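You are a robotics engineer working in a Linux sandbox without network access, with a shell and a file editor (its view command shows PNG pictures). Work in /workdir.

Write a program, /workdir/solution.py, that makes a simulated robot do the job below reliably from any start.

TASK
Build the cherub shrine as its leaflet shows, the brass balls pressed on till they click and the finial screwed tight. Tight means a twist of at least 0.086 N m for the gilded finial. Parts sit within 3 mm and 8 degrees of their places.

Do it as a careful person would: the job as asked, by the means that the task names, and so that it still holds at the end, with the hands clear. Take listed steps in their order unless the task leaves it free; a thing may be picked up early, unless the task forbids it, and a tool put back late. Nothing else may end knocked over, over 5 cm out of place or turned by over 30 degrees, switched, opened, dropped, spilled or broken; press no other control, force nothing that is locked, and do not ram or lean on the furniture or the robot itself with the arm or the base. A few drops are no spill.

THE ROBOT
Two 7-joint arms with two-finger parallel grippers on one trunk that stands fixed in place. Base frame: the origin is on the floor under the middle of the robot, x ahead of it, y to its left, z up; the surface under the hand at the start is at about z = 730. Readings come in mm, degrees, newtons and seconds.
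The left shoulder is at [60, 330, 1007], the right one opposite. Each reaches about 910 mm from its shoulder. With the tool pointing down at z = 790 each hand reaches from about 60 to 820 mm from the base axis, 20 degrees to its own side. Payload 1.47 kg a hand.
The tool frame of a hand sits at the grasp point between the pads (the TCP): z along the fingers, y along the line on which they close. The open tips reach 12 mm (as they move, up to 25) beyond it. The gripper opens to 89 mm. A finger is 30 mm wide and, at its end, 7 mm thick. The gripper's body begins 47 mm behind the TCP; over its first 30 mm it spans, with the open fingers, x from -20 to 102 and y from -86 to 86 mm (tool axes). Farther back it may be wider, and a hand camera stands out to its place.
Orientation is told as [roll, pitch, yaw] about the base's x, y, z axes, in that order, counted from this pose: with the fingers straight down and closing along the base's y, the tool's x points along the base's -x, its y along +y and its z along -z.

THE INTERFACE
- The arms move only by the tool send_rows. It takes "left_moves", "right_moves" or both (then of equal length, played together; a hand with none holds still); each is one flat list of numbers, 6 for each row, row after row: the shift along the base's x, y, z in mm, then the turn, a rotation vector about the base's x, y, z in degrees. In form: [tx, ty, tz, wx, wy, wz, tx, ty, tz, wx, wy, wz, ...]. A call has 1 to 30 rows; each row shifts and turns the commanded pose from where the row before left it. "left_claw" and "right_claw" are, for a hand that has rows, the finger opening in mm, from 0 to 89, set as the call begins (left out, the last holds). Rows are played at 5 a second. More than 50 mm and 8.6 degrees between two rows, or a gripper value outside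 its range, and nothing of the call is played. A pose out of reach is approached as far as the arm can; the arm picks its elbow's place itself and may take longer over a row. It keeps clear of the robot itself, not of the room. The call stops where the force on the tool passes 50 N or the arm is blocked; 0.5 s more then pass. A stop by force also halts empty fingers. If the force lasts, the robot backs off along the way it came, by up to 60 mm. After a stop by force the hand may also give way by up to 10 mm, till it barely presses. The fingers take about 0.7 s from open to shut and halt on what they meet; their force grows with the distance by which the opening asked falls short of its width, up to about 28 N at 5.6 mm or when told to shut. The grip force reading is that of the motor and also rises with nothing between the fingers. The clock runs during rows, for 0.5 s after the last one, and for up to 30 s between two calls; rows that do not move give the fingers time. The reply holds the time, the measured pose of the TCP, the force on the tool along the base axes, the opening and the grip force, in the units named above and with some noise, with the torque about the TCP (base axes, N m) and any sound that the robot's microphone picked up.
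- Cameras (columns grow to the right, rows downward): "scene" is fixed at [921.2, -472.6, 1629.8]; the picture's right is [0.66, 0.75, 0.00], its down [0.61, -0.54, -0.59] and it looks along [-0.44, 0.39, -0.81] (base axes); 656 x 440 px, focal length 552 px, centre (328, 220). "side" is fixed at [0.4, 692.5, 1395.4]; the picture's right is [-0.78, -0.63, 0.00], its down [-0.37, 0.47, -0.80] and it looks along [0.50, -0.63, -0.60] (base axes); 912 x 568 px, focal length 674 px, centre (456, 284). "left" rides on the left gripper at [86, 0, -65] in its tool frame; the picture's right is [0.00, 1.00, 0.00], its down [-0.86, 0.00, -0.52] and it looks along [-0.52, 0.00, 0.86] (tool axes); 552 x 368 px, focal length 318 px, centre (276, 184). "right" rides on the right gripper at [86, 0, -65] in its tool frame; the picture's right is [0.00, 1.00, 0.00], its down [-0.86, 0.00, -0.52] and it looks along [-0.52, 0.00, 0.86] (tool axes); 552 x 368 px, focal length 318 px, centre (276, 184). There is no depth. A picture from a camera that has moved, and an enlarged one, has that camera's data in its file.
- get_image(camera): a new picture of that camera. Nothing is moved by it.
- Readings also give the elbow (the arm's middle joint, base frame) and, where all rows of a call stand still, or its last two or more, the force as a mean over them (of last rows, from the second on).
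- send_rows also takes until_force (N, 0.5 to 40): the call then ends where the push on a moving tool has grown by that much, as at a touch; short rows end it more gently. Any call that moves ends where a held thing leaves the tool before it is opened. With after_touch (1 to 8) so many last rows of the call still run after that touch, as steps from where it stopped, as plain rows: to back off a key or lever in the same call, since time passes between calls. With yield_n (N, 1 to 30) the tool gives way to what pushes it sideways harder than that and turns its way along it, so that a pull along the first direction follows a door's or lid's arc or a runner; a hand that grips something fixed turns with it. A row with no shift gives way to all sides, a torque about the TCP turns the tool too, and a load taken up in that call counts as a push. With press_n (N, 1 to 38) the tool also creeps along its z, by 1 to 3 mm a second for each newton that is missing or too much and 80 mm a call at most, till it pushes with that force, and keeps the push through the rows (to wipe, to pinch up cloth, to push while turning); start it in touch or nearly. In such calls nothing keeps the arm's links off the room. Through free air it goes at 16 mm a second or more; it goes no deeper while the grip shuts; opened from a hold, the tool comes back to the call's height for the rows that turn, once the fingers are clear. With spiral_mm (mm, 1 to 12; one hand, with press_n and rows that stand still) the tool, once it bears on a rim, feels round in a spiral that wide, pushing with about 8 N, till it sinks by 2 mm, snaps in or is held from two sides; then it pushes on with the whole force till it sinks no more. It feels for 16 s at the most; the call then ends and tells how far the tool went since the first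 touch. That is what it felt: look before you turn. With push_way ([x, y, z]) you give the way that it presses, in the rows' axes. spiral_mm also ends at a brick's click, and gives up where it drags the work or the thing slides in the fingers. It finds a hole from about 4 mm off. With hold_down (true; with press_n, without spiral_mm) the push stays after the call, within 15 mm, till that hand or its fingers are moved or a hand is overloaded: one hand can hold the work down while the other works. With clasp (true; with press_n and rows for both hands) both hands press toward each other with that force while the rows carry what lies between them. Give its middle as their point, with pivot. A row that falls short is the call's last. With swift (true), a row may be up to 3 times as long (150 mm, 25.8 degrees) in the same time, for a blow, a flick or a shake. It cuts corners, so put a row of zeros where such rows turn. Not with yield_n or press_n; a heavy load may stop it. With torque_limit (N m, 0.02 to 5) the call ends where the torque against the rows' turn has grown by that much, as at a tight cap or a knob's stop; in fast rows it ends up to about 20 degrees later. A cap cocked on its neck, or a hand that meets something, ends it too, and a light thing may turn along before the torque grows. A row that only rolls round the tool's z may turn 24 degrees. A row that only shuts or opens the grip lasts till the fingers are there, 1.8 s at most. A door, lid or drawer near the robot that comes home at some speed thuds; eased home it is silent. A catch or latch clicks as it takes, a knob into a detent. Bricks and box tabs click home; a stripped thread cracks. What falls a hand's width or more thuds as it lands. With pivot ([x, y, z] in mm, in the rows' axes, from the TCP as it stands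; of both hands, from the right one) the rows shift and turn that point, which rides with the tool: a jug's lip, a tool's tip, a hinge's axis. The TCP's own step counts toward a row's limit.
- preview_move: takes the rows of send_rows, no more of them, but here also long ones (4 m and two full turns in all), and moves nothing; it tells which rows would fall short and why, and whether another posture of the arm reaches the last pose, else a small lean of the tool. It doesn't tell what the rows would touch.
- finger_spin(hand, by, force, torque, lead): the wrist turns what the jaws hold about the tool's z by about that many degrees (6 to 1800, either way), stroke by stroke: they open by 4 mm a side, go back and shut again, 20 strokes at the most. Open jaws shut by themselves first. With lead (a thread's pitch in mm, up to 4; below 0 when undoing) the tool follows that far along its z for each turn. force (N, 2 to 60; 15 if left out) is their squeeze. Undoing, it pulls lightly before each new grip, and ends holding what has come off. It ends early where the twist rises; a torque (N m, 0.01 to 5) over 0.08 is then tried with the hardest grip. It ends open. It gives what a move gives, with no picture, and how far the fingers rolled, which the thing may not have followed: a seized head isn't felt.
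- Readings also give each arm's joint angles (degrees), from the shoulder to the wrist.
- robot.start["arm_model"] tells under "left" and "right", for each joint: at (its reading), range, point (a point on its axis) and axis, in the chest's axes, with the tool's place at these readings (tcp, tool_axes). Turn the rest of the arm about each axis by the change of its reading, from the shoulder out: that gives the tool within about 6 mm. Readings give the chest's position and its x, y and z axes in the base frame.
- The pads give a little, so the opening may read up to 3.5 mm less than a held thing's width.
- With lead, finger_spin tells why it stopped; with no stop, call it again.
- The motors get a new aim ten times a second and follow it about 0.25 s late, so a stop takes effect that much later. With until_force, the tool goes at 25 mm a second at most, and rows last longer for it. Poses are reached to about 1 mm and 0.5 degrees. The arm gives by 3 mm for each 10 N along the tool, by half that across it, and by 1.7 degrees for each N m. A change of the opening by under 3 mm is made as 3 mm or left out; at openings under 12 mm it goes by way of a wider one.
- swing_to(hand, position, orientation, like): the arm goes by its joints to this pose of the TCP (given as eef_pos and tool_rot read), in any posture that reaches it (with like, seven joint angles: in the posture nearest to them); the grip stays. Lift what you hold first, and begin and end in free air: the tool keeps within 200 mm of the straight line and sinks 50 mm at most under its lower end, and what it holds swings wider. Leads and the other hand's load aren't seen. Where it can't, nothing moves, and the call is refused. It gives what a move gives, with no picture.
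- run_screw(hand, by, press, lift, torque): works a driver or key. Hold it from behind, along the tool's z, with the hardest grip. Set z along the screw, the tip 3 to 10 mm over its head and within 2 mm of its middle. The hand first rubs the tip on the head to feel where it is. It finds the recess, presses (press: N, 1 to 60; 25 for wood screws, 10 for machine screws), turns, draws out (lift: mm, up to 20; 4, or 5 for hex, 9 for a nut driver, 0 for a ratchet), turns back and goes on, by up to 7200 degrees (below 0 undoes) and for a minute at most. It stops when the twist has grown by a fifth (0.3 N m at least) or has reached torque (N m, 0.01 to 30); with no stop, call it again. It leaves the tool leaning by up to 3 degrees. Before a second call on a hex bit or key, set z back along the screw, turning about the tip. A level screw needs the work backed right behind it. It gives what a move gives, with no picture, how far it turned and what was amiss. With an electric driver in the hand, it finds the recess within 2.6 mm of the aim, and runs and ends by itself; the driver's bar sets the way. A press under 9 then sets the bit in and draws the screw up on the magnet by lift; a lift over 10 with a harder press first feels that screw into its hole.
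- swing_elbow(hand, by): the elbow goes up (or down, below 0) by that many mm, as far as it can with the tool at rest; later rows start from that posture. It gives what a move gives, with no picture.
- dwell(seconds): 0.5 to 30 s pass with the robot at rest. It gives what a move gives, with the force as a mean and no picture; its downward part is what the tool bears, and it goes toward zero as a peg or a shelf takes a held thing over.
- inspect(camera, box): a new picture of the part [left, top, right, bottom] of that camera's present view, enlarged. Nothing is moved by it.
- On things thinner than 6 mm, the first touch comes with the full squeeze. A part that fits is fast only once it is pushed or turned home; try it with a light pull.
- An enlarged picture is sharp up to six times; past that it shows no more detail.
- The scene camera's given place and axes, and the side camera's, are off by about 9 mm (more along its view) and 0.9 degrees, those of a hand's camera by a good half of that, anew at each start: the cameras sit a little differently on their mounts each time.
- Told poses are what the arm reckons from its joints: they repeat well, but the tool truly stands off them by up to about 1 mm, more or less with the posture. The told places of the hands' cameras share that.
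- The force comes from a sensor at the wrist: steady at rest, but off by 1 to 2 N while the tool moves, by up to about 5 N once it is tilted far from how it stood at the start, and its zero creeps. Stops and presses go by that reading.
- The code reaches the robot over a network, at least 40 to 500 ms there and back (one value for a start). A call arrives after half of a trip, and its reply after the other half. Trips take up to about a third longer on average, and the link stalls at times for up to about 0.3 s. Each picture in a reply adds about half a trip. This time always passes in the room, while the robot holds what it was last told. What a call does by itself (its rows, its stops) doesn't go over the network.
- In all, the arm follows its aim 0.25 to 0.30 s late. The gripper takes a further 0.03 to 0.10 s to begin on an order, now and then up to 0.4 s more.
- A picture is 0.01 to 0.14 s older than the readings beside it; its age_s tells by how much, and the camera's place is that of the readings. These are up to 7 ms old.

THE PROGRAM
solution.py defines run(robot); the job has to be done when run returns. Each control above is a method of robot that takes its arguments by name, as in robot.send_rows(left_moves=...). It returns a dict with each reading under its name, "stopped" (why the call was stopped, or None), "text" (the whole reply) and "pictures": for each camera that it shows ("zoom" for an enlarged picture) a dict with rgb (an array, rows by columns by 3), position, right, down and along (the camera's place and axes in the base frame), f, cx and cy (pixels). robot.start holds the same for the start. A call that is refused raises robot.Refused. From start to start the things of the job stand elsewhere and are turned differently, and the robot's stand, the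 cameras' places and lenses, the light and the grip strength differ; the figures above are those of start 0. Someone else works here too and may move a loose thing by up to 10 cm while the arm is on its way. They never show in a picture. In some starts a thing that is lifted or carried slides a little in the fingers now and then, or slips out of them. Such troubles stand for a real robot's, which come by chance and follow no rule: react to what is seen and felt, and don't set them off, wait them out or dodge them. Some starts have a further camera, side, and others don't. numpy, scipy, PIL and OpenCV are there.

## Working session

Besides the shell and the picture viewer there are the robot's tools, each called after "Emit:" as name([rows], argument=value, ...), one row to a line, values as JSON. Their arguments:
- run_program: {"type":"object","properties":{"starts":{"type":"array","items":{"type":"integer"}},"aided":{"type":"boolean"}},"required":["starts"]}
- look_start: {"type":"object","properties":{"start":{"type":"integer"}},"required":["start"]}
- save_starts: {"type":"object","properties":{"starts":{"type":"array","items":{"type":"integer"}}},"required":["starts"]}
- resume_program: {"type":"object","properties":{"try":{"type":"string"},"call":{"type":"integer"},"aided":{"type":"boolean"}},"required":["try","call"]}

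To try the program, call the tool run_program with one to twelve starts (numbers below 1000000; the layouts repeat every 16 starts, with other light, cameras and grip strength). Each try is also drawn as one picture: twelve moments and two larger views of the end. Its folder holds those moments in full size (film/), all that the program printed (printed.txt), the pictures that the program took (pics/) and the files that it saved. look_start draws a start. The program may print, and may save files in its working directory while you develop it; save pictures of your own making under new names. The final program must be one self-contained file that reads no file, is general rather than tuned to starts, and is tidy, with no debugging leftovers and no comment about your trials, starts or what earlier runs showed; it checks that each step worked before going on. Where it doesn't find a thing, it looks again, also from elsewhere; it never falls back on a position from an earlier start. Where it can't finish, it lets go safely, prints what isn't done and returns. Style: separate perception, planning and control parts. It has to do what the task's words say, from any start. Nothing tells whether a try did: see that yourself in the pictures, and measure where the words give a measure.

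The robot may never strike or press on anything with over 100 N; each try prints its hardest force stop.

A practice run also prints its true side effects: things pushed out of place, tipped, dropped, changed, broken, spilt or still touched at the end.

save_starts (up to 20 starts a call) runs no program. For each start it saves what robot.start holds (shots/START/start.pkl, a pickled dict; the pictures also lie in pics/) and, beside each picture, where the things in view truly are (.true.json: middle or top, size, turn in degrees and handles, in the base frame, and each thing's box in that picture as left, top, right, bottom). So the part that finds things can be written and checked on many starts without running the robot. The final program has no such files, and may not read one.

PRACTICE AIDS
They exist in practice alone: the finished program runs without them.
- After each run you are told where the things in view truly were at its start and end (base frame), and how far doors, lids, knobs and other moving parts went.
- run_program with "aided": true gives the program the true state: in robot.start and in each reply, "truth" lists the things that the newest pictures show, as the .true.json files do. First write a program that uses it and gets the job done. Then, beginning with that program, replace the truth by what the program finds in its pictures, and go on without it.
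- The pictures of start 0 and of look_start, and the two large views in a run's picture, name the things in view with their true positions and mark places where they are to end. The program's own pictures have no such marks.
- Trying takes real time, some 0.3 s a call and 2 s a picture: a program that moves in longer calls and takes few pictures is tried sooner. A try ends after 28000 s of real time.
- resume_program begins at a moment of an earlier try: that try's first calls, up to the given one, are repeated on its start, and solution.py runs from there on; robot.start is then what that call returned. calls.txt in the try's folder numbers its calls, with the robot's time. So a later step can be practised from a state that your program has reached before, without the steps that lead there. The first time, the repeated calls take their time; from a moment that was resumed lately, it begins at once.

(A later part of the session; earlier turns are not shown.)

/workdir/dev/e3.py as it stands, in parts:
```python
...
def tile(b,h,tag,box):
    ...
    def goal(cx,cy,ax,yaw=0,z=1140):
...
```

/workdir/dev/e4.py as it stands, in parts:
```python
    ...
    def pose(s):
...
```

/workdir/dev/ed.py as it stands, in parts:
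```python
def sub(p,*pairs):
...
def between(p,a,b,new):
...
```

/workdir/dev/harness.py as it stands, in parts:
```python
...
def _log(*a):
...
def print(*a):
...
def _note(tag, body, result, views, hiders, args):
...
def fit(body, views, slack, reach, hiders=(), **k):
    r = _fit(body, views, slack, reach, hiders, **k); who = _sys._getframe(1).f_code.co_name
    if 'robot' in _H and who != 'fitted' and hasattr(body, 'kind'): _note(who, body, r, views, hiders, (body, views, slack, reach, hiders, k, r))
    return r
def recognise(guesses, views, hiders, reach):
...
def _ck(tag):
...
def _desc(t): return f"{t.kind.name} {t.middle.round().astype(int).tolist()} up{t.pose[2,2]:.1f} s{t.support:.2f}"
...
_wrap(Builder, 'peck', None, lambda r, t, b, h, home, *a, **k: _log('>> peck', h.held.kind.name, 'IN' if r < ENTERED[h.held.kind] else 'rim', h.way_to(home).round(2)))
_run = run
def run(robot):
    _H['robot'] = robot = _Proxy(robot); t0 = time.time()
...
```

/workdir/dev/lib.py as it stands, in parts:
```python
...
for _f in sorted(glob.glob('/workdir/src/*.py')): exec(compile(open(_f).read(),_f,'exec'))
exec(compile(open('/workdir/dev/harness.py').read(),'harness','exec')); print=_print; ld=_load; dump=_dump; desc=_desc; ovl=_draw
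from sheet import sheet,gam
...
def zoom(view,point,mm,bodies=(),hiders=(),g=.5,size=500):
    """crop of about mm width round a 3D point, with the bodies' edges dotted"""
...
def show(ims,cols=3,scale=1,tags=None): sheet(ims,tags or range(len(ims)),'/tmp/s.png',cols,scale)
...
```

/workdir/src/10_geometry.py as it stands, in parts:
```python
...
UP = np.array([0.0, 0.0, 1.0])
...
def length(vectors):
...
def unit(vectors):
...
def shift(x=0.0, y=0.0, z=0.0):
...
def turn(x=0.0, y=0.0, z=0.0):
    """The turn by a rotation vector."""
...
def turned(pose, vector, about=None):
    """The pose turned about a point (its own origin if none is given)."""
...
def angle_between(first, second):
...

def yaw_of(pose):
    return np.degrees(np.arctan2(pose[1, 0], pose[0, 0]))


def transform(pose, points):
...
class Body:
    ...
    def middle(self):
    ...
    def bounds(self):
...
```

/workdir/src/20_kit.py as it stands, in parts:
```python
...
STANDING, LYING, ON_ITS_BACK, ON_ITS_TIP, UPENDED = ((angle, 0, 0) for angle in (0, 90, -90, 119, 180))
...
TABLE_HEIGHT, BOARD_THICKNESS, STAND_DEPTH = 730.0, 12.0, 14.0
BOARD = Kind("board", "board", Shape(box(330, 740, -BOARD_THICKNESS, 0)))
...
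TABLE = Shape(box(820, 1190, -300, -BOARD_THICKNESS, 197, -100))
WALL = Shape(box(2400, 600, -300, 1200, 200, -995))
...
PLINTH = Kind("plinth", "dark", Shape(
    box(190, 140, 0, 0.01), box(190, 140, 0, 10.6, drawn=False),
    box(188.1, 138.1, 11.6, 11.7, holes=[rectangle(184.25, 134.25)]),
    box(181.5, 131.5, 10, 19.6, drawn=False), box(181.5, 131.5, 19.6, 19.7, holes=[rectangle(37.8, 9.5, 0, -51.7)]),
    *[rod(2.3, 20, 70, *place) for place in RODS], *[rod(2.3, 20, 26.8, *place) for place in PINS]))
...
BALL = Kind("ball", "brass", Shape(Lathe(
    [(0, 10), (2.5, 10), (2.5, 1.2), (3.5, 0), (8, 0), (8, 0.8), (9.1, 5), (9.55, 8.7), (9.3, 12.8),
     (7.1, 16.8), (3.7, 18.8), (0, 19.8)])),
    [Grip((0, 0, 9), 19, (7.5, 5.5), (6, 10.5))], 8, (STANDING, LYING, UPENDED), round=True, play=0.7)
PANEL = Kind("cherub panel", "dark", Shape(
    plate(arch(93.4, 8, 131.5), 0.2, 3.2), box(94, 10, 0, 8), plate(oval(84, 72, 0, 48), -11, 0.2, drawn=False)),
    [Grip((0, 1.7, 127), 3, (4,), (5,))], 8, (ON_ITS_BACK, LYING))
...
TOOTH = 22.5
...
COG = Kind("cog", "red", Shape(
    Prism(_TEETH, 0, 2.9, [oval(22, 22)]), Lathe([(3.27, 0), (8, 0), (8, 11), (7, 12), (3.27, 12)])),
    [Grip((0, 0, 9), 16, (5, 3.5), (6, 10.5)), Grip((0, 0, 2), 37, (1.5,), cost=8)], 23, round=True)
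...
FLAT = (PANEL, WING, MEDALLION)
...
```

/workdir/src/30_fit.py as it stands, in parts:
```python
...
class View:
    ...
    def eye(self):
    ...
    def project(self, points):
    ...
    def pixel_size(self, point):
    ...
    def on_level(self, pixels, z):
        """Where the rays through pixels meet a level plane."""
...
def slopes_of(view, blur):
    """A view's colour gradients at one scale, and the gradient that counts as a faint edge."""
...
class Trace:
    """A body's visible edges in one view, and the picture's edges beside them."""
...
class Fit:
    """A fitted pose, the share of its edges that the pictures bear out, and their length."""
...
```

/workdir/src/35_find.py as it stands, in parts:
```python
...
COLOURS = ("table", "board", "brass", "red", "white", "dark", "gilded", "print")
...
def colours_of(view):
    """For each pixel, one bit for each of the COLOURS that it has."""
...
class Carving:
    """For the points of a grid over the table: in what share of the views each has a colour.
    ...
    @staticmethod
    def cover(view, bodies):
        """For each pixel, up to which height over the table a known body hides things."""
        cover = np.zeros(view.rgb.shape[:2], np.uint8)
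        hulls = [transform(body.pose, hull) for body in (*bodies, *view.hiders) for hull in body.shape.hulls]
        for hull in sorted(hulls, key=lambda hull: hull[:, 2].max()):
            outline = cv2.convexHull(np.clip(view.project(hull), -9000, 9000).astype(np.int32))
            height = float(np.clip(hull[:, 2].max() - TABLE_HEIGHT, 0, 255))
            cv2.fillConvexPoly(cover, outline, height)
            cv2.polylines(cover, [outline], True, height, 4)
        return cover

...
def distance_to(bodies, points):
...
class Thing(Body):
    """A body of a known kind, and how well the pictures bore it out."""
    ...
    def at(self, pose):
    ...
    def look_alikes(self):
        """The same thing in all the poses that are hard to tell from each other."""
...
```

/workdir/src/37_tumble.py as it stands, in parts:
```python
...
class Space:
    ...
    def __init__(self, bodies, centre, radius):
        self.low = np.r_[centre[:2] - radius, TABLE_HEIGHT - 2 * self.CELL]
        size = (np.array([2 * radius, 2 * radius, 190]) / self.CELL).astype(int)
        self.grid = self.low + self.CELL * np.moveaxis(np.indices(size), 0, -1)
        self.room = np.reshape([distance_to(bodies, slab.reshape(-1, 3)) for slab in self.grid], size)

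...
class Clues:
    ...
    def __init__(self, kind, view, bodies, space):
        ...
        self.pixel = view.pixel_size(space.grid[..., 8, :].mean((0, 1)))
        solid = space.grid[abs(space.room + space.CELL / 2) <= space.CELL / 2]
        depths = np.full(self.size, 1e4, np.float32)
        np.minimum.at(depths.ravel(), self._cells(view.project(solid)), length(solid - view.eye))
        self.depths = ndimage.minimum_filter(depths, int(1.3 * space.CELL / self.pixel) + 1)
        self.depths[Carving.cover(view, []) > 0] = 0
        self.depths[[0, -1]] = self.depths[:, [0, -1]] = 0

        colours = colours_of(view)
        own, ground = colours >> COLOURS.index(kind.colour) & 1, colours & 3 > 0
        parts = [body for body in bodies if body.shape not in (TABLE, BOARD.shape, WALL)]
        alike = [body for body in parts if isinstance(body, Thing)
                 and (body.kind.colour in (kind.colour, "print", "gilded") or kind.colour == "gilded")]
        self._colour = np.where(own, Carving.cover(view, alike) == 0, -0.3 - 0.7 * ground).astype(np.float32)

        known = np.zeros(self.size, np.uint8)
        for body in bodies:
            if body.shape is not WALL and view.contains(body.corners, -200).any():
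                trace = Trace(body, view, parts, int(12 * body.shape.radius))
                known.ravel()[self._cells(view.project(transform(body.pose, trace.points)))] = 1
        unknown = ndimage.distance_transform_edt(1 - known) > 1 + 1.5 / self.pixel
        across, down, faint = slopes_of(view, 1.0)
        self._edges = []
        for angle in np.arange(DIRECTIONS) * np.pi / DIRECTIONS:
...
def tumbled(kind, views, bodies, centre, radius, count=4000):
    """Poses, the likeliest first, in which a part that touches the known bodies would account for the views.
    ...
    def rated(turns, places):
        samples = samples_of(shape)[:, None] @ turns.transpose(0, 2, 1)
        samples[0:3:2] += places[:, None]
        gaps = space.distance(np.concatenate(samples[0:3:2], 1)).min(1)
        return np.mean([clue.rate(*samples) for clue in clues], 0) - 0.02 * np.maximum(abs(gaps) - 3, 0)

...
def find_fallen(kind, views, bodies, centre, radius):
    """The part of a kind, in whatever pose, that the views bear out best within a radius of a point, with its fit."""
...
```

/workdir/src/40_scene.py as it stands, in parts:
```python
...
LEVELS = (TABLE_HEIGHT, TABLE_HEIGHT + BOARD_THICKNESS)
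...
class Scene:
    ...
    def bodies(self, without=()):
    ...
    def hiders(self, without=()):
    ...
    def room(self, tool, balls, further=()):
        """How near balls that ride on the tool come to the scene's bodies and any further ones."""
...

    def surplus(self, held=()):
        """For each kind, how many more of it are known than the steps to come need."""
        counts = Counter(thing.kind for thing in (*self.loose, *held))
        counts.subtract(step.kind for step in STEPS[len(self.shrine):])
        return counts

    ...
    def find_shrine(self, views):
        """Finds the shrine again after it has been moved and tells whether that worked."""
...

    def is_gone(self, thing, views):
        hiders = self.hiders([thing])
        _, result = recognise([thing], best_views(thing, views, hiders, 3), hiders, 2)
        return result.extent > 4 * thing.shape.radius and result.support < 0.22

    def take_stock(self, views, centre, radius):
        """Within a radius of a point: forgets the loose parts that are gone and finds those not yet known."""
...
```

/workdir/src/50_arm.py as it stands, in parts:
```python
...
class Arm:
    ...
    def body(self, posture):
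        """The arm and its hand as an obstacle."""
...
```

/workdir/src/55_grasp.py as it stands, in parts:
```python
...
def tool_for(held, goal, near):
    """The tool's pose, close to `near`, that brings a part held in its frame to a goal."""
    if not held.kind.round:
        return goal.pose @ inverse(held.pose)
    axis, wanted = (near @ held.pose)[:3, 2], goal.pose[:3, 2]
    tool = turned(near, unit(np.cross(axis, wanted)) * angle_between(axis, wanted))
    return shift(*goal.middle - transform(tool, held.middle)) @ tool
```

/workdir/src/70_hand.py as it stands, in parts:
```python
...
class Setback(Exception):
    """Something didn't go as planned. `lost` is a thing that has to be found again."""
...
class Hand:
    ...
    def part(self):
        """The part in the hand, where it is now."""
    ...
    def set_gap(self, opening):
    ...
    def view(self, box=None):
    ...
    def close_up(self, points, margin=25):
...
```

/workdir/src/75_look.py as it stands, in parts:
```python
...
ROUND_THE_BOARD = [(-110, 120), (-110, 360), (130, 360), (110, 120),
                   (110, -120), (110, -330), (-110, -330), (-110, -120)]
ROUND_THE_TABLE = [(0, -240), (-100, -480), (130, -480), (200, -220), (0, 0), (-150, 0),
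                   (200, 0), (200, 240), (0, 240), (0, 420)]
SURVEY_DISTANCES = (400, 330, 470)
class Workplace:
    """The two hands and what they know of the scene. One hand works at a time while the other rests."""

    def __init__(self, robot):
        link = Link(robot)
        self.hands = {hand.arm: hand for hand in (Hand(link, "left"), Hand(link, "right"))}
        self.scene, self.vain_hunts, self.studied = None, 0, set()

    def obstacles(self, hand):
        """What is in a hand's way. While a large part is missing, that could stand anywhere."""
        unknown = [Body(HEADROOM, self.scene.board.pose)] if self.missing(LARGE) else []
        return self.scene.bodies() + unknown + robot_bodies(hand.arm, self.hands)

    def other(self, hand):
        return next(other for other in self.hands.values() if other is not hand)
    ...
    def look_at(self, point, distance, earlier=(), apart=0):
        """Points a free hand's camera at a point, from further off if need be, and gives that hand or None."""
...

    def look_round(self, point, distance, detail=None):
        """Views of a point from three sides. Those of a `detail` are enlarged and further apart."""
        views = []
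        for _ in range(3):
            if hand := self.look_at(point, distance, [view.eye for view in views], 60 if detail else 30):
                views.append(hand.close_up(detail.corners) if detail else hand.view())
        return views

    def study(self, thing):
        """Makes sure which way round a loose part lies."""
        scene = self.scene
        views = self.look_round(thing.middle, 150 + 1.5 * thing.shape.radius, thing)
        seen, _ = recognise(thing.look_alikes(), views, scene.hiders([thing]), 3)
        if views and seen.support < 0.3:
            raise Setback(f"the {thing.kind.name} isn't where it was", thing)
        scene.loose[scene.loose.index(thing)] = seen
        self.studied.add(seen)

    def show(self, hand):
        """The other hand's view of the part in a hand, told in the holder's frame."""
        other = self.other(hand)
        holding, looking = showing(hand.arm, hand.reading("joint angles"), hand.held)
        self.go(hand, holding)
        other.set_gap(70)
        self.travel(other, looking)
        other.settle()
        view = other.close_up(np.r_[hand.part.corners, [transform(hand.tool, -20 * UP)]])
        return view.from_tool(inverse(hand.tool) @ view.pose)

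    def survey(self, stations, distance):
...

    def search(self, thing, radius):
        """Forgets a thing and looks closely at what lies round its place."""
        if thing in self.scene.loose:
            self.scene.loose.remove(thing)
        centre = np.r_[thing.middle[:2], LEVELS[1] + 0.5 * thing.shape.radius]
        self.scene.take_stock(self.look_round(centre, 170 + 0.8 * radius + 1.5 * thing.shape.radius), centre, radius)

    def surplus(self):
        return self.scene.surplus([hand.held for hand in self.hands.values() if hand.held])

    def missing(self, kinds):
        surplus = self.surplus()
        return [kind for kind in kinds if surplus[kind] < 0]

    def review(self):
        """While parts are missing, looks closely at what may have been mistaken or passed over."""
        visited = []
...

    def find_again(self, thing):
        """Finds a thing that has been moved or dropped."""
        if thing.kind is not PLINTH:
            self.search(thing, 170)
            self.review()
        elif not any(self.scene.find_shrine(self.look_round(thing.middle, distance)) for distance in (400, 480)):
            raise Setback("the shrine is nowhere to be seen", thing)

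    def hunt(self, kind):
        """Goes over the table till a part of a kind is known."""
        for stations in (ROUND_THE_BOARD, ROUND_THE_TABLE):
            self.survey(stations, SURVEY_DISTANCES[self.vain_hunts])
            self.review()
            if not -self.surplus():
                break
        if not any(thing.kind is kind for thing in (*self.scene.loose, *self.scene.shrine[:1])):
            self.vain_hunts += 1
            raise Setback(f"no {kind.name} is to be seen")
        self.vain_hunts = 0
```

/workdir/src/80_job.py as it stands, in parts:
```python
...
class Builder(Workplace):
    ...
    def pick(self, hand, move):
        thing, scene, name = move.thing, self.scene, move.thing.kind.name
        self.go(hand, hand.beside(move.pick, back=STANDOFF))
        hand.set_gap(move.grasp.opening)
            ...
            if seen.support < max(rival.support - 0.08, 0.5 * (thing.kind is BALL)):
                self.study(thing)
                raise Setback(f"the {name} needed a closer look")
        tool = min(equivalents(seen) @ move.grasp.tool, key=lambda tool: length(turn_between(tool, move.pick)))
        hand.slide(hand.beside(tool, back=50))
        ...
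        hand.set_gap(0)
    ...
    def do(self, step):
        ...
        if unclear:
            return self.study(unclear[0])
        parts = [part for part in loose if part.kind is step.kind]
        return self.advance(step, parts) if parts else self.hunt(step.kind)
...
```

```bash
cd /workdir; cd dev; cat > /tmp/x.py <<'E'
from lib import *
ims=[]
for f in ('25/drops/2','16/drops/2'):
    sc,lost,views,close,true=ld(f'/workdir/runs/044_start{f}.pkl'); centre=np.r_[lost.middle[:2],LEVELS[1]]
    P=tumbled(PANEL,views,sc.bodies(),centre,170); print(centre,true['centre'],[(round(float(s),2),t.middle.round().tolist()) for s,t in P[:5]])
    ims+=[zoom(v,centre,650,[P[0][1]],sc.hiders(),size=450) for v in views]
sc,views,centre,rad=ld('/workdir/runs/042_start68/ck/0440_stock.pkl')
P=tumbled(PANEL,views,sc.bodies(),centre,170); print(centre,[(round(float(s),2),t.middle.round().tolist()) for s,t in P[:5]])
t,r=find_fallen(PANEL,views,sc.bodies(),centre,170); print(desc(t),r.evidence); dump((sc,t),'fallen/68_2.pkl')
ims+=[zoom(v,centre,650,[t],sc.hiders(),size=450) for v in views]
show(ims)
E
python3 - < /tmp/x.py
```

```text
[ 410.13 -189.12  742.  ] [460.0, -271.0, 751.0] [(1.0, [171.0, -202.0, 779.0]), (0.92, [199.0, -203.0, 777.0]), (0.91, [192.0, -170.0, 768.0]), (0.91, [207.0, -210.0, 803.0]), (0.91, [178.0, -196.0, 770.0])]
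[ 442.06 -361.97  742.  ] [443.0, -363.0, 819.0] [(1.0, [243.0, -268.0, 784.0]), (0.98, [215.0, -318.0, 750.0]), (0.97, [221.0, -275.0, 757.0]), (0.96, [239.0, -258.0, 778.0]), (0.96, [216.0, -291.0, 729.0])]
[595.26  73.06 782.61] [(0.61, [366.0, -52.0, 712.0]), (0.13, [628.0, 70.0, 692.0]), (0.12, [408.0, -5.0, 785.0]), (0.12, [633.0, 92.0, 697.0]), (0.11, [608.0, 38.0, 768.0])]
cherub panel [618, 95, 684] up-1.0 s0.72 14.241675505827851
```

View /tmp/s.png

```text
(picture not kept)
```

```bash
cd /workdir/dev; cat > /tmp/e.py <<'E'
from ed import *
between('src/37_tumble.py','        colours = colours_of(view)\n','        known = np.zeros','''        def covered(by):
            return Carving.cover(view, by, 0) > 0

        def has(colour):
            return colours_of(view) >> COLOURS.index(colour) & 1 > 0

        table, board, _, *parts = sorted(bodies, key=lambda body: body.shape not in (TABLE, BOARD.shape, WALL))
        alike = [body for body in parts if isinstance(body, Thing)
                 and (body.kind.colour in (kind.colour, "print", "gilded") or kind.colour == "gilded")]
        self._colour = np.select(
            [np.where(covered([board]), has("board"), has("table")), covered(alike) | ~covered([table]),
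             has(kind.colour), covered(parts)], np.float32([-1, 0, 1, -0.3]), np.float32(0.6 * (kind in FLAT)))

''')
sub('src/37_tumble.py','- 0.02 * np.maximum(abs(gaps) - 3, 0)','- 0.03 * np.maximum(np.maximum(gaps, -2 * gaps) - 4, 0)',
'TABLE_HEIGHT - 2 * self.CELL','TABLE_HEIGHT - 4 * self.CELL','2 * radius, 190]','2 * radius, 200]')
sub('src/35_find.py','def cover(view, bodies):','def cover(view, bodies, level=TABLE_HEIGHT):','hull[:, 2].max() - TABLE_HEIGHT, 0, 255','hull[:, 2].max() - level, 0, 255')
E
cat ed.py; python3 - < /tmp/e.py; sed -n 42,75p ../src/37_tumble.py; python3 - < /tmp/x.py
```

```text
def sub(p,*pairs):
    p='/workdir/'+p; s=open(p).read()
    for a,b in zip(pairs[::2],pairs[1::2]):
        assert s.count(a)==1,(p,s.count(a),a)
        s=s.replace(a,b)
    open(p,'w').write(s)
def between(p,a,b,new):
    p='/workdir/'+p; s=open(p).read(); assert s.count(a)==1,(p,s.count(a),a); i=s.index(a); j=s.index(b,i+1) if b else len(s)
    open(p,'w').write(s[:i]+new+s[j:])


class Clues:
    """What a view shows of a kind's colour and of edges, less what the known bodies account for."""

    def __init__(self, kind, view, bodies, space):
        self.view, self.size = view, view.rgb.shape[:2]
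        self.pixel = view.pixel_size(space.grid[..., 8, :].mean((0, 1)))
        solid = space.grid[abs(space.room + space.CELL / 2) <= space.CELL / 2]
        depths = np.full(self.size, 1e4, np.float32)
        np.minimum.at(depths.ravel(), self._cells(view.project(solid)), length(solid - view.eye))
        self.depths = ndimage.minimum_filter(depths, int(1.3 * space.CELL / self.pixel) + 1)
        self.depths[Carving.cover(view, []) > 0] = 0
        self.depths[[0, -1]] = self.depths[:, [0, -1]] = 0

        def covered(by):
            return Carving.cover(view, by, 0) > 0

        def has(colour):
            return colours_of(view) >> COLOURS.index(colour) & 1 > 0

        table, board, _, *parts = sorted(bodies, key=lambda body: body.shape not in (TABLE, BOARD.shape, WALL))
        alike = [body for body in parts if isinstance(body, Thing)
                 and (body.kind.colour in (kind.colour, "print", "gilded") or kind.colour == "gilded")]
        self._colour = np.select(
            [np.where(covered([board]), has("board"), has("table")), covered(alike) | ~covered([table]),
             has(kind.colour), covered(parts)], np.float32([-1, 0, 1, -0.3]), np.float32(0.6 * (kind in FLAT)))

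        known = np.zeros(self.size, np.uint8)
        for body in bodies:
            if body.shape is not WALL and view.contains(body.corners, -200).any():
                trace = Trace(body, view, parts, int(12 * body.shape.radius))
                known.ravel()[self._cells(view.project(transform(body.pose, trace.points)))] = 1
        unknown = ndimage.distance_transform_edt(1 - known) > 1 + 1.5 / self.pixel
[ 410.13 -189.12  742.  ] [460.0, -271.0, 751.0] [(0.56, [461.0, -269.0, 751.0]), (0.55, [459.0, -266.0, 752.0]), (0.54, [458.0, -267.0, 753.0]), (0.53, [460.0, -270.0, 755.0]), (0.52, [464.0, -270.0, 745.0])]
[ 442.06 -361.97  742.  ] [443.0, -363.0, 819.0] [(0.35, [445.0, -362.0, 820.0]), (0.34, [446.0, -374.0, 807.0]), (0.33, [444.0, -375.0, 810.0]), (0.32, [445.0, -383.0, 802.0]), (0.31, [446.0, -373.0, 799.0])]
[595.26  73.06 782.61] [(0.4, [626.0, 43.0, 781.0]), (0.4, [626.0, 43.0, 782.0]), (0.33, [607.0, 61.0, 765.0]), (0.32, [608.0, 59.0, 764.0]), (0.29, [621.0, 34.0, 767.0])]
cherub panel [627, 47, 785] up0.6 s0.63 16.874369030445177
```

```bash
cd /workdir; cat > src/37_tumble.py <<'E'
# ---------------------------------------------------------------------------
# Perception: finding a part that has fallen and may lean on anything
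# ---------------------------------------------------------------------------

DIRECTIONS = 8


@lru_cache(maxsize=None)
def samples_of(shape, count=70):
    """Points on a shape's surface and on its sharp edges, both told from its middle; then the
    surface's normals, the edges' directions and the normals of each edge's two faces."""
    points = np.random.default_rng(0).uniform(shape.low - 1, shape.high + 1, (20000, 3))
    points = points[abs(shape.distance(points) - 0.6) < 0.4]
    chosen = [points[0]]
    while len(chosen) < count:
        chosen.append(points[length(points[:, None] - chosen).min(1).argmax()])
    slopes = [shape.distance(chosen + step) - shape.distance(chosen - step) for step in 0.2 * np.eye(3)]
    edges = shape.edges[shape.sharp]
    run = np.r_[0, np.cumsum(length(edges[:, 1] - edges[:, 0]))]
    share, index = np.modf(np.interp((np.arange(count) + 0.5) * run[-1] / count, run, range(len(run))))
    starts, ends, first, second = edges[index.astype(int)].transpose(1, 0, 2)
    return np.array([chosen - shape.middle, starts + share[:, None] * (ends - starts) - shape.middle,
                     unit(np.transpose(slopes)), unit(ends - starts), first, second], np.float32)


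class Space:
    """The distance to the known bodies, on a grid over the table round a point."""

    CELL = 4.0

    def __init__(self, bodies, centre, radius):
        self.centre, self.low = centre, np.r_[centre[:2] - radius, TABLE_HEIGHT - 4 * self.CELL]
        size = (np.array([2 * radius, 2 * radius, 200]) / self.CELL).astype(int)
        self.grid = self.low + self.CELL * np.moveaxis(np.indices(size), 0, -1)
        self.room = np.reshape([distance_to(bodies, slab.reshape(-1, 3)) for slab in self.grid], size)

    def distance(self, points):
        cells = np.moveaxis((points - self.low) / self.CELL + 0.5, -1, 0).astype(int)
        return self.room.take(np.ravel_multi_index(cells, self.room.shape, mode="clip"))


class Clues:
    """What a view shows of a kind's colour and of edges, less what the scene's bodies account for."""

    def __init__(self, kind, view, scene, space):
        self.view, self.size, self.pixel = view, view.rgb.shape[:2], view.pixel_size(space.centre)
        self.depths = self._depths(space)
        self.colour, self.edges = self._sharp = self._colour(kind, scene), self._edges(scene)

    def _cells(self, pixels):
        columns, rows = np.moveaxis(pixels + 0.5, -1, 0).astype(int)
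        return np.ravel_multi_index((rows, columns), self.size, mode="clip")

    def _depths(self, space):
        """How far each pixel sees."""
        skin = space.grid[abs(space.room + space.CELL / 2) <= space.CELL / 2]
        depths = np.full(self.size, 1e4, np.float32)
        np.minimum.at(depths.ravel(), self._cells(self.view.project(skin)), length(skin - self.view.eye))
        depths = ndimage.minimum_filter(depths, int(1.3 * space.CELL / self.pixel) + 1)
        depths[Carving.cover(self.view, []) > 0] = depths[[0, -1]] = depths[:, [0, -1]] = 0
        return depths

    def _colour(self, kind, scene):
        """From 1 where a pixel speaks for the part to -1 where it shows the bare bench."""
        pixels = np.indices(self.size)[::-1].reshape(2, -1).T

        def over(body):
            return body.distance(self.view.on_level(pixels, body.bounds[1][2] - 1), 0).reshape(self.size) == 0

        def behind(bodies):
            return Carving.cover(self.view, bodies) > 0

        def has(colour):
            return colours_of(self.view) >> COLOURS.index(colour) & 1 > 0

        others = scene.hiders([scene.board])
        alike = [body for body in others if body is not scene.stands
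                 and (body.kind.colour in (kind.colour, "print", "gilded") or kind.colour == "gilded")]
        cases = [np.where(over(scene.board), has("board"), has("table")), behind(alike) | ~over(scene.table),
                 has(kind.colour), behind(others)]
        return np.select(cases, [-1, 0, 1, -0.3], 0.6 * (kind in FLAT)).astype(np.float32)

    def _edges(self, scene):
        """For each direction, how clearly each pixel has an unknown edge."""
        unknown = np.ones(self.size, bool)
        for body in scene.bodies([scene.wall]):
            trace = Trace(body, self.view, scene.hiders([body]), int(6 * body.shape.radius))
            unknown.ravel()[self._cells(self.view.project(transform(body.pose, trace.points)))] = False
        unknown = ndimage.distance_transform_edt(unknown) > 1 + 1.5 / self.pixel
        across, down, faint = slopes_of(self.view, 1.0)
        powers = np.float32([length(across * np.sin(angle) - down * np.cos(angle)) ** 2
                             for angle in np.arange(DIRECTIONS) * np.pi / DIRECTIONS])
        return unknown * np.maximum(powers - 4 * np.roll(powers, DIRECTIONS // 2, 0), 0) / (powers + faint ** 2)

    def blur(self, spread):
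        """Lets the clues count from so far off."""
        def blurred(image, times):
            return cv2.GaussianBlur(image, (0, 0), times * spread / self.pixel)

        self.colour = blurred(self._sharp[0], 0.5)
        self.edges = np.array([blurred(edges, 1) - blurred(edges, 3) for edges in self._sharp[1]])
        self.edges *= np.hypot(spread / self.pixel, 1.5)

    def colour_at(self, points):
        return self.colour.take(self._cells(self.view.project(points)))

    def rate(self, points, marks, normals, ways, first, second):
        """How well each of many poses of a part is borne out, given its samples at each."""
        def dot(one, other):
            return np.einsum("...i,...i", one, other)

        def seen(places):
            sights, pixels = self.view.eye - places, self.view.project(places)
            cells, depths = self._cells(pixels), np.sqrt(dot(sights, sights))
            return pixels, cells, sights * ((depths < self.depths.take(cells) + 5) / depths)[..., None]

        _, cells, sights = seen(points)
        colour = 3 * np.maximum(dot(normals, sights), 0) * self.colour.take(cells)
        pixels, cells, sights = seen(marks)
        angles = np.angle((self.view.project(marks + ways) - pixels) @ (1, 1j))
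        cells += np.rint(angles * DIRECTIONS / np.pi).astype(int) % DIRECTIONS * self.depths.size
        edges = (np.maximum(dot(first, sights), dot(second, sights)) > 0) * self.edges.take(cells)
        return (colour + edges).mean(1)


def tumbled(kind, views, scene, centre, radius, count=4000):
    """Poses in which a part that touches the scene would account for the views, with scores, the best first.

    Many random poses are each improved by small random steps, and ever fewer of them are kept.
    """
    shape, random = kind.shape, np.random.default_rng(0)
    space = Space(scene.bodies(), centre, radius + shape.radius)
    clues = [Clues(kind, view, scene, space) for view in views]

    def rated(turns, places):
        samples = samples_of(shape)[:, None] @ turns.transpose(0, 2, 1)
        samples[:2] += places[:, None]
        gaps = space.distance(samples[:2]).min((0, 2))
        misfit = np.maximum(np.maximum(gaps, -2 * gaps) - 4, 0)
        return np.mean([clue.rate(*samples) for clue in clues], 0) - 0.03 * misfit

    places = space.grid[(space.room > 1) & (space.room < 4 + 0.7 * shape.radius)]
    places = places[length((places - centre)[:, :2]) < radius]
    odds = np.exp(4 * np.mean([clue.colour_at(places) for clue in clues], 0, float))
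    turns, places = Rotation.random(count, random).as_matrix(), random.choice(places, count, p=odds / odds.sum())
    for stage, spread in enumerate(np.geomspace(1 + shape.radius / 12, 1.2, 4)):
        for clue in clues:
            clue.blur(spread)
        scores = rated(turns, places)
        for _ in range(10 * 2 ** stage):
            spins, steps = spread * random.normal(size=(2, len(places), 3)) * random.exponential(size=(2, len(places), 1))
            tried = Rotation.from_rotvec(2.5 * spins / shape.radius).as_matrix() @ turns
            rivals = rated(tried, places + steps)
            better = rivals > scores
            turns[better], places[better], scores[better] = tried[better], (places + steps)[better], rivals[better]
        best = np.argsort(-scores)[:len(scores) // 4]
        turns, places, scores = turns[best], places[best], scores[best]
    poses = np.tile(np.eye(4), (len(places), 1, 1))
    poses[:, :3, :3], poses[:, :3, 3] = turns, places - turns @ shape.middle
    return [(score, Thing(shape, pose, kind)) for score, pose in zip(scores, poses)]


def find_fallen(kind, views, scene, centre, radius):
    """A part in whatever pose within a radius of a point, with its fit; None if the views give no sign of one."""
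    def fitted(thing):
        reach = 1.5 + thing.shape.radius / 50
        result = fit(thing, views, [reach] * 3 + [np.degrees(3 * reach / thing.shape.radius)] * 3, reach, scene.hiders())
        return replace(thing, pose=result.pose, support=result.support), result

    def best_of(things):
        return max(map(fitted, things), key=lambda pair: pair[1].evidence)

    proposed, guesses = tumbled(kind, views, scene, centre, radius) if views else [], []
    for score, thing in proposed:
        if score > max(0.5 * proposed[0][0], 0.1) and not any(map(thing.is_like, guesses)):
            guesses.append(thing)
    if not guesses:
        return None
    thing, result = best_of(guesses[:6])
    heart = kind.shape.middle + samples_of(kind.shape)[0].mean(0)
    flips = [0 * UP, *180 * np.eye(3), *[share * TOOTH * UP for share in (0.25, 0.5, 0.75) if kind is COG]]
    for _ in range(2):
        thing, result = best_of([thing.at(thing.pose @ turned(np.eye(4), flip, heart)) for flip in flips])
    return thing, result
E
cd dev; cat > /tmp/e.py <<'E'
from ed import *
sub('src/35_find.py','def cover(view, bodies, level=TABLE_HEIGHT):','def cover(view, bodies):','hull[:, 2].max() - level, 0, 255','hull[:, 2].max() - TABLE_HEIGHT, 0, 255')
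E
python3 - < /tmp/e.py
cat > t_tumble.py <<'E'
from lib import *
import lib
files=sorted(f for a in sys.argv[1:] for f in glob.glob(f'/workdir/runs/044_start{a.split(":")[0]}/drops/{(a+":*").split(":")[1]}.pkl'))
_t=tumbled; top=[0]
def tb(*a): P=_t(*a); top[0]=P[0][0]; return P
lib.tumbled=tb
for f in files:
    sc,lost,views,close,true=ld(f)
    true=true or dict(centre=(0,0,0),tilt=0)
    c=np.array(true['centre']); centre=np.r_[lost.middle[:2],LEVELS[1]]
    def rep(p):
        if not p: return 'top %.2f none'%top[0]
        t,r=p; return 'top %.2f err %.0f tilt %.0f/%d s%.2f x%.0f'%(top[0],length(t.middle-c),angle_between(t.pose[:3,2],UP),true['tilt'],r.support,r.extent/t.shape.radius)
    a=('FAR ' if length((c-centre)[:2])>165 else '')+rep(find_fallen(lost.kind,views,sc,centre,170))
    p=find_fallen(lost.kind,close,sc,c+(5,-5,0),20)
    print(f[-14:-12],f[-5],lost.kind.name,a,'||',rep(p),flush=True)
    if p: dump((sc,p[0]),f'/workdir/dev/fallen/{f[-14:-12]}_{f[-5]}.pkl')
E
(timeout 570 python3 t_tumble.py 16 17 18 20 22 > /tmp/a.txt 2>&1 &) ; timeout 570 python3 t_tumble.py 23 25 28; sleep 5; cat /tmp/a.txt
```

```text
23 0 wing top 0.30 err 1 tilt 47/48 s0.79 x15 || top 0.65 err 1 tilt 48/48 s0.64 x18
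23 1 medallion FAR top 0.09 none || top 1.72 err 1 tilt 92/93 s0.51 x48
23 3 wing FAR top 0.33 err 1487 tilt 82/90 s0.17 x18 || top 0.33 none
23 4 cog top 1.00 err 1 tilt 175/180 s0.27 x65 || top 0.96 err 1 tilt 180/180 s0.52 x62
23 6 deck top 0.60 err 1 tilt 32/31 s0.52 x35 || top 0.61 err 0 tilt 31/31 s0.67 x31
25 0 wing top 1.16 err 1 tilt 91/90 s0.61 x19 || top 1.12 err 2 tilt 91/90 s0.60 x16
25 2 cherub panel top 0.54 err 7 tilt 95/95 s0.57 x20 || top 0.91 err 1 tilt 95/95 s0.67 x18
25 3 wing FAR top 0.09 none || top 1.34 err 1 tilt 89/90 s0.51 x20
25 4 cog top 0.79 err 1 tilt 167/167 s0.31 x68 || top 1.22 err 1 tilt 168/167 s0.65 x65
25 5 candle top 0.88 err 3 tilt 92/90 s0.55 x15 || top 0.97 err 2 tilt 90/90 s0.69 x14
25 6 deck top 0.75 err 0 tilt 26/26 s0.67 x40 || top 0.71 err 0 tilt 26/26 s0.75 x32
28 1 medallion FAR top 0.10 err 532 tilt 39/93 s0.46 x42 || top 1.82 err 1 tilt 93/93 s0.51 x50
28 3 wing top 1.29 err 1 tilt 88/90 s0.62 x22 || top 1.08 err 3 tilt 91/90 s0.54 x20
28 4 cog top 0.74 err 2 tilt 176/180 s0.30 x65 || top 1.14 err 2 tilt 180/180 s0.65 x63
28 5 candle top 0.33 err 6 tilt 101/90 s0.52 x7 || top 1.06 err 2 tilt 89/90 s0.76 x14
28 6 deck FAR top 0.99 err 1 tilt 170/170 s0.44 x38 || top 0.81 err 1 tilt 170/170 s0.42 x30
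28 7 timer case FAR top 0.17 err 28 tilt 58/88 s0.26 x10 || top 0.56 err 1 tilt 88/88 s0.55 x24
16 1 medallion FAR top 0.06 none || top 0.06 none
16 2 cherub panel top 0.35 err 2 tilt 0/0 s0.51 x12 || top 0.42 err 1 tilt 0/0 s0.58 x13
17 1 medallion top 0.49 err 102 tilt 125/169 s0.34 x40 || top 0.54 err 1 tilt 168/169 s0.58 x26
17 3 wing top 1.23 err 1 tilt 91/90 s0.61 x20 || top 1.19 err 1 tilt 89/90 s0.55 x18
17 5 candle top 0.80 err 3 tilt 81/90 s0.62 x13 || top 0.88 err 2 tilt 90/90 s0.75 x14
17 7 timer case FAR top 0.64 err 267 tilt 100/4 s0.12 x24 || top 0.22 err 0 tilt 4/4 s0.55 x24
18 0 wing top 0.12 err 9 tilt 31/48 s0.55 x10 || top 0.33 err 1 tilt 48/48 s0.70 x15
18 1 medallion FAR top 0.14 err 417 tilt 18/93 s0.49 x38 || top 1.83 err 1 tilt 93/93 s0.54 x47
18 3 wing FAR top 0.16 err 519 tilt 22/90 s0.12 x11 || top 1.35 err 2 tilt 91/90 s0.60 x16
18 4 cog top 0.97 err 1 tilt 2/0 s0.25 x53 || top 1.17 err 0 tilt 0/0 s0.73 x46
18 5 candle top 0.64 err 2 tilt 48/49 s0.56 x12 || top 0.88 err 2 tilt 49/49 s0.72 x13
18 6 deck top 0.91 err 17 tilt 165/15 s0.60 x35 || top 0.73 err 1 tilt 15/15 s0.72 x31
20 4 cog top 0.44 err 1 tilt 4/0 s0.22 x37 || top 1.09 err 1 tilt 0/0 s0.66 x60
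22 0 wing top 0.25 err 21 tilt 17/144 s0.61 x9 || top 0.48 err 1 tilt 144/144 s0.61 x18
22 1 medallion top 0.76 err 2 tilt 90/93 s0.65 x40 || top 1.64 err 1 tilt 92/93 s0.57 x47
22 4 cog top 0.50 err 1 tilt 3/0 s0.21 x36 || top 0.88 err 0 tilt 0/0 s0.61 x53
22 6 deck top 0.62 err 2 tilt 15/15 s0.53 x40 || top 0.69 err 1 tilt 15/15 s0.67 x40
```

```bash
cd /workdir/dev; cat > /tmp/e.py <<'E'
from ed import *
between('src/37_tumble.py','def find_fallen(',None,'''def find_fallen(kind, views, scene, centre, radius, least):
    """A part in whatever pose within a radius of a point; None if no pose scores the `least`."""
    def best_of(things):
        reach = 1.5 + kind.shape.radius / 50
        slack = np.repeat([reach, np.degrees(3 * reach / kind.shape.radius)], 3)
        best = max((fit(thing, views, slack, reach, scene.hiders()) for thing in things), key=lambda fit: fit.evidence)
        return Thing(kind.shape, best.pose, kind, best.support)

    proposed, guesses = tumbled(kind, views, scene, centre, radius) if views else [], []
    for score, thing in proposed:
        if score > max(0.5 * proposed[0][0], least) and not any(map(thing.is_like, guesses)):
            guesses.append(thing)
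    if not guesses:
        return None
    thing = best_of(guesses[:6])
    heart = kind.shape.middle + samples_of(kind.shape)[0].mean(0)
    flips = [0 * UP, *180 * np.eye(3), *[share * TOOTH * UP for share in (0.25, 0.5, 0.75) if kind is COG]]
    for _ in range(2):
        thing = best_of([thing.at(thing.pose @ turned(np.eye(4), flip, heart)) for flip in flips])
    return scene.at_rest(thing)
''')
sub('src/10_geometry.py','def yaw_of(pose):','''def turn_onto(first, second):
    """The rotation vector that takes one direction to another."""
    return unit(np.cross(first, second)) * angle_between(first, second)


def yaw_of(pose):''')
sub('src/55_grasp.py','''    axis, wanted = (near @ held.pose)[:3, 2], goal.pose[:3, 2]
    tool = turned(near, unit(np.cross(axis, wanted)) * angle_between(axis, wanted))
''','''    tool = turned(near, turn_onto((near @ held.pose)[:3, 2], goal.pose[:3, 2]))
''')
sub('src/40_scene.py','    def is_gone(self, thing, views):','''    def at_rest(self, thing):
        """A freely fitted part, levelled if it nearly lies level, and brought into touch with the scene."""
        for rest in {STANDING, *thing.kind.rests}:
            top = turn(*rest)[2, :3]
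            if thing.kind.round:
                top[:2] = length(top[:2]) * unit(thing.pose[2, :2])
            righting = turn_onto(thing.pose[:3, :3] @ top, UP)
            if length(righting) < min(np.degrees(2 / thing.shape.radius), 5):
                thing = thing.at(turned(thing.pose, righting, thing.middle))
        skin = thing.middle + np.concatenate(samples_of(thing.shape)[:2]) @ thing.pose[:3, :3].T
        gap = min(distance_to(self.bodies(), thing.corners).min(), distance_to(self.bodies(), skin).min() + 1)
        return thing.at(shift(z=-gap) @ thing.pose) if abs(gap) < 3.5 else thing

    def identify(self, thing, views):
        """A roughly known part as close views from several sides show it, or None if they don't."""
        if thing.kind is BALL:
            seen, _ = recognise(thing.look_alikes(), views, self.hiders(), 3)
        else:
            seen = find_fallen(thing.kind, views, self, thing.middle, 20, least=0.2)
        return seen if seen and seen.support > 0.33 else None

    def is_gone(self, thing, views):''')
between('src/75_look.py','    def look_round(','    def show(','''    def look_round(self, point, distance, detail=None):
        """Views of a point from three sides. Those of a `detail` are enlarged and further apart."""
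        views = []
        for gap in (85, 50, 15):
            if hand := self.look_at(point, distance, [view.eye for view in views], 60 if detail else 30):
                hand.set_gap(15 if detail else gap)  # So the fingers don't always hide the same places.
                views.append(hand.close_up(detail.corners) if detail else hand.view())
        return views

    def study(self, thing):
        """Makes sure how a loose part lies. If it isn't there, it is forgotten."""
        views = self.look_round(thing.middle, 150 + 1.5 * thing.shape.radius, thing)
        self.scene.loose.remove(thing)
        if seen := self.scene.identify(thing, views):
            self.scene.loose.append(seen)
            self.studied.add(seen)
        return seen

''')
between('src/75_look.py','    def search(','    def surplus(','''    def search(self, thing, radius):
        """Forgets a thing and looks closely at what lies round its place."""
        scene = self.scene
        if thing in scene.loose:
            scene.loose.remove(thing)
        centre, known = np.r_[thing.middle[:2], LEVELS[1] + 0.5 * thing.shape.radius], list(scene.loose)
        views = self.look_round(centre, 170 + 0.8 * radius + 1.5 * thing.shape.radius)
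        scene.take_stock(views, centre, radius)
        for found in [part for part in scene.loose if part.kind in self.strayed and part not in known]:
            self.study(found)
        for kind in self.missing(self.strayed):
            if found := find_fallen(kind, views, scene, centre, radius, least=0.1):
                scene.loose.append(found)
                self.study(found)

''')
between('src/75_look.py','    def find_again(',None,'''    def find_again(self, thing):
        """Finds a thing that has been moved or dropped."""
        if thing.kind is not PLINTH:
            self.strayed.add(thing.kind)
            self.search(thing, 170)
            self.review()
        elif not any(self.scene.find_shrine(self.look_round(thing.middle, distance)) for distance in (400, 480)):
            raise Setback("the shrine is nowhere to be seen", thing)

    def hunt(self, kind):
        """Goes over the table till a part of a kind is known."""
        def is_known():
            return any(thing.kind is kind for thing in (*self.scene.loose, *self.scene.shrine[:1]))

        for stations in (ROUND_THE_BOARD, ROUND_THE_TABLE):
            self.survey(stations, SURVEY_DISTANCES[self.vain_hunts])
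            self.review()
            if not -self.surplus():
                break
        for station in ROUND_THE_TABLE:
            if not is_known() and kind is not PLINTH:
                self.strayed.add(kind)
                self.search(Thing(kind.shape, self.scene.board.pose @ shift(*station), kind), 170)
        if not is_known():
            self.vain_hunts += 1
            raise Setback(f"no {kind.name} is to be seen")
        self.vain_hunts = 0
''')
sub('src/75_look.py','self.scene, self.vain_hunts, self.studied = None, 0, set()','self.scene, self.vain_hunts, self.studied, self.strayed = None, 0, set(), set()',
'''    """The two hands and what they know of the scene. One hand works at a time while the other rests."""
''','''    """The two hands and what they know of the scene. One hand works at a time while the other rests.

    `studied` are the parts that have been seen from close by, and `strayed` are the kinds
    of which a part may lie anyhow.
    """
''')
sub('src/80_job.py','''                self.study(thing)
                raise Setback(f"the {name} needed a closer look")
''','''                raise Setback(f"the {name} needed a closer look", None if self.study(thing) else thing)
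''','''            return self.study(unclear[0])
''','''            return self.study(unclear[0]) or self.find_again(unclear[0])
''')
sub('dev/harness.py',"who != 'fitted' and","who not in ('fitted', '<genexpr>') or 'robot' in _H and who == '<genexpr>' and 'things' not in _sys._getframe(2).f_locals and",
"_run = run\n","""_find_fallen = find_fallen
def find_fallen(kind, views, scene, centre, radius, least):
    t = _find_fallen(kind, views, scene, centre, radius, least)
    if 'robot' in _H:
        _ck('fallen')(kind, views, scene, centre, radius, least); _log('>> fallen r%d' % radius, t and _desc(t))
        if t: _note('fallen', t, Fit(t.pose, t.support, 0), views, scene.hiders(), None)
    return t
_run = run
""")
E
python3 - < /tmp/e.py; grep -n "who not in" harness.py; cat t_rest.py
```

```text
72:    if 'robot' in _H and who not in ('fitted', '<genexpr>') or 'robot' in _H and who == '<genexpr>' and 'things' not in _sys._getframe(2).f_locals and hasattr(body, 'kind'): _note(who, body, r, views, hiders, (body, views, slack, reach, hiders, k, r))
from lib import *
s=17
st=load(s)['start']; arms=[Arm(x,st) for x in('left','right')]
for k in map(int,sys.argv[1:] or (1,5,6,10,11,12,14,15,16,18,20)):
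    sc=ld(f'/workdir/dev/sc{s}.pkl'); sc.loose=[]
    while len(sc.shrine)<k: sc.shrine.append(sc.seat(STEPS[len(sc.shrine)]))
    kind=STEPS[k].kind
    for rest in kind.rests:
        out=[]
        for yaw in (0,100,200):
            t=Thing(kind.shape,shift(480,280,742)@turn(z=yaw)@resting(kind,rest),kind); sc.loose=[t]
            m=Planner(sc,arms,sc.seat(STEPS[k])).first_move([t]); out.append('%.0f'%m.cost)
        print(kind.name,rest,out,flush=True)
```

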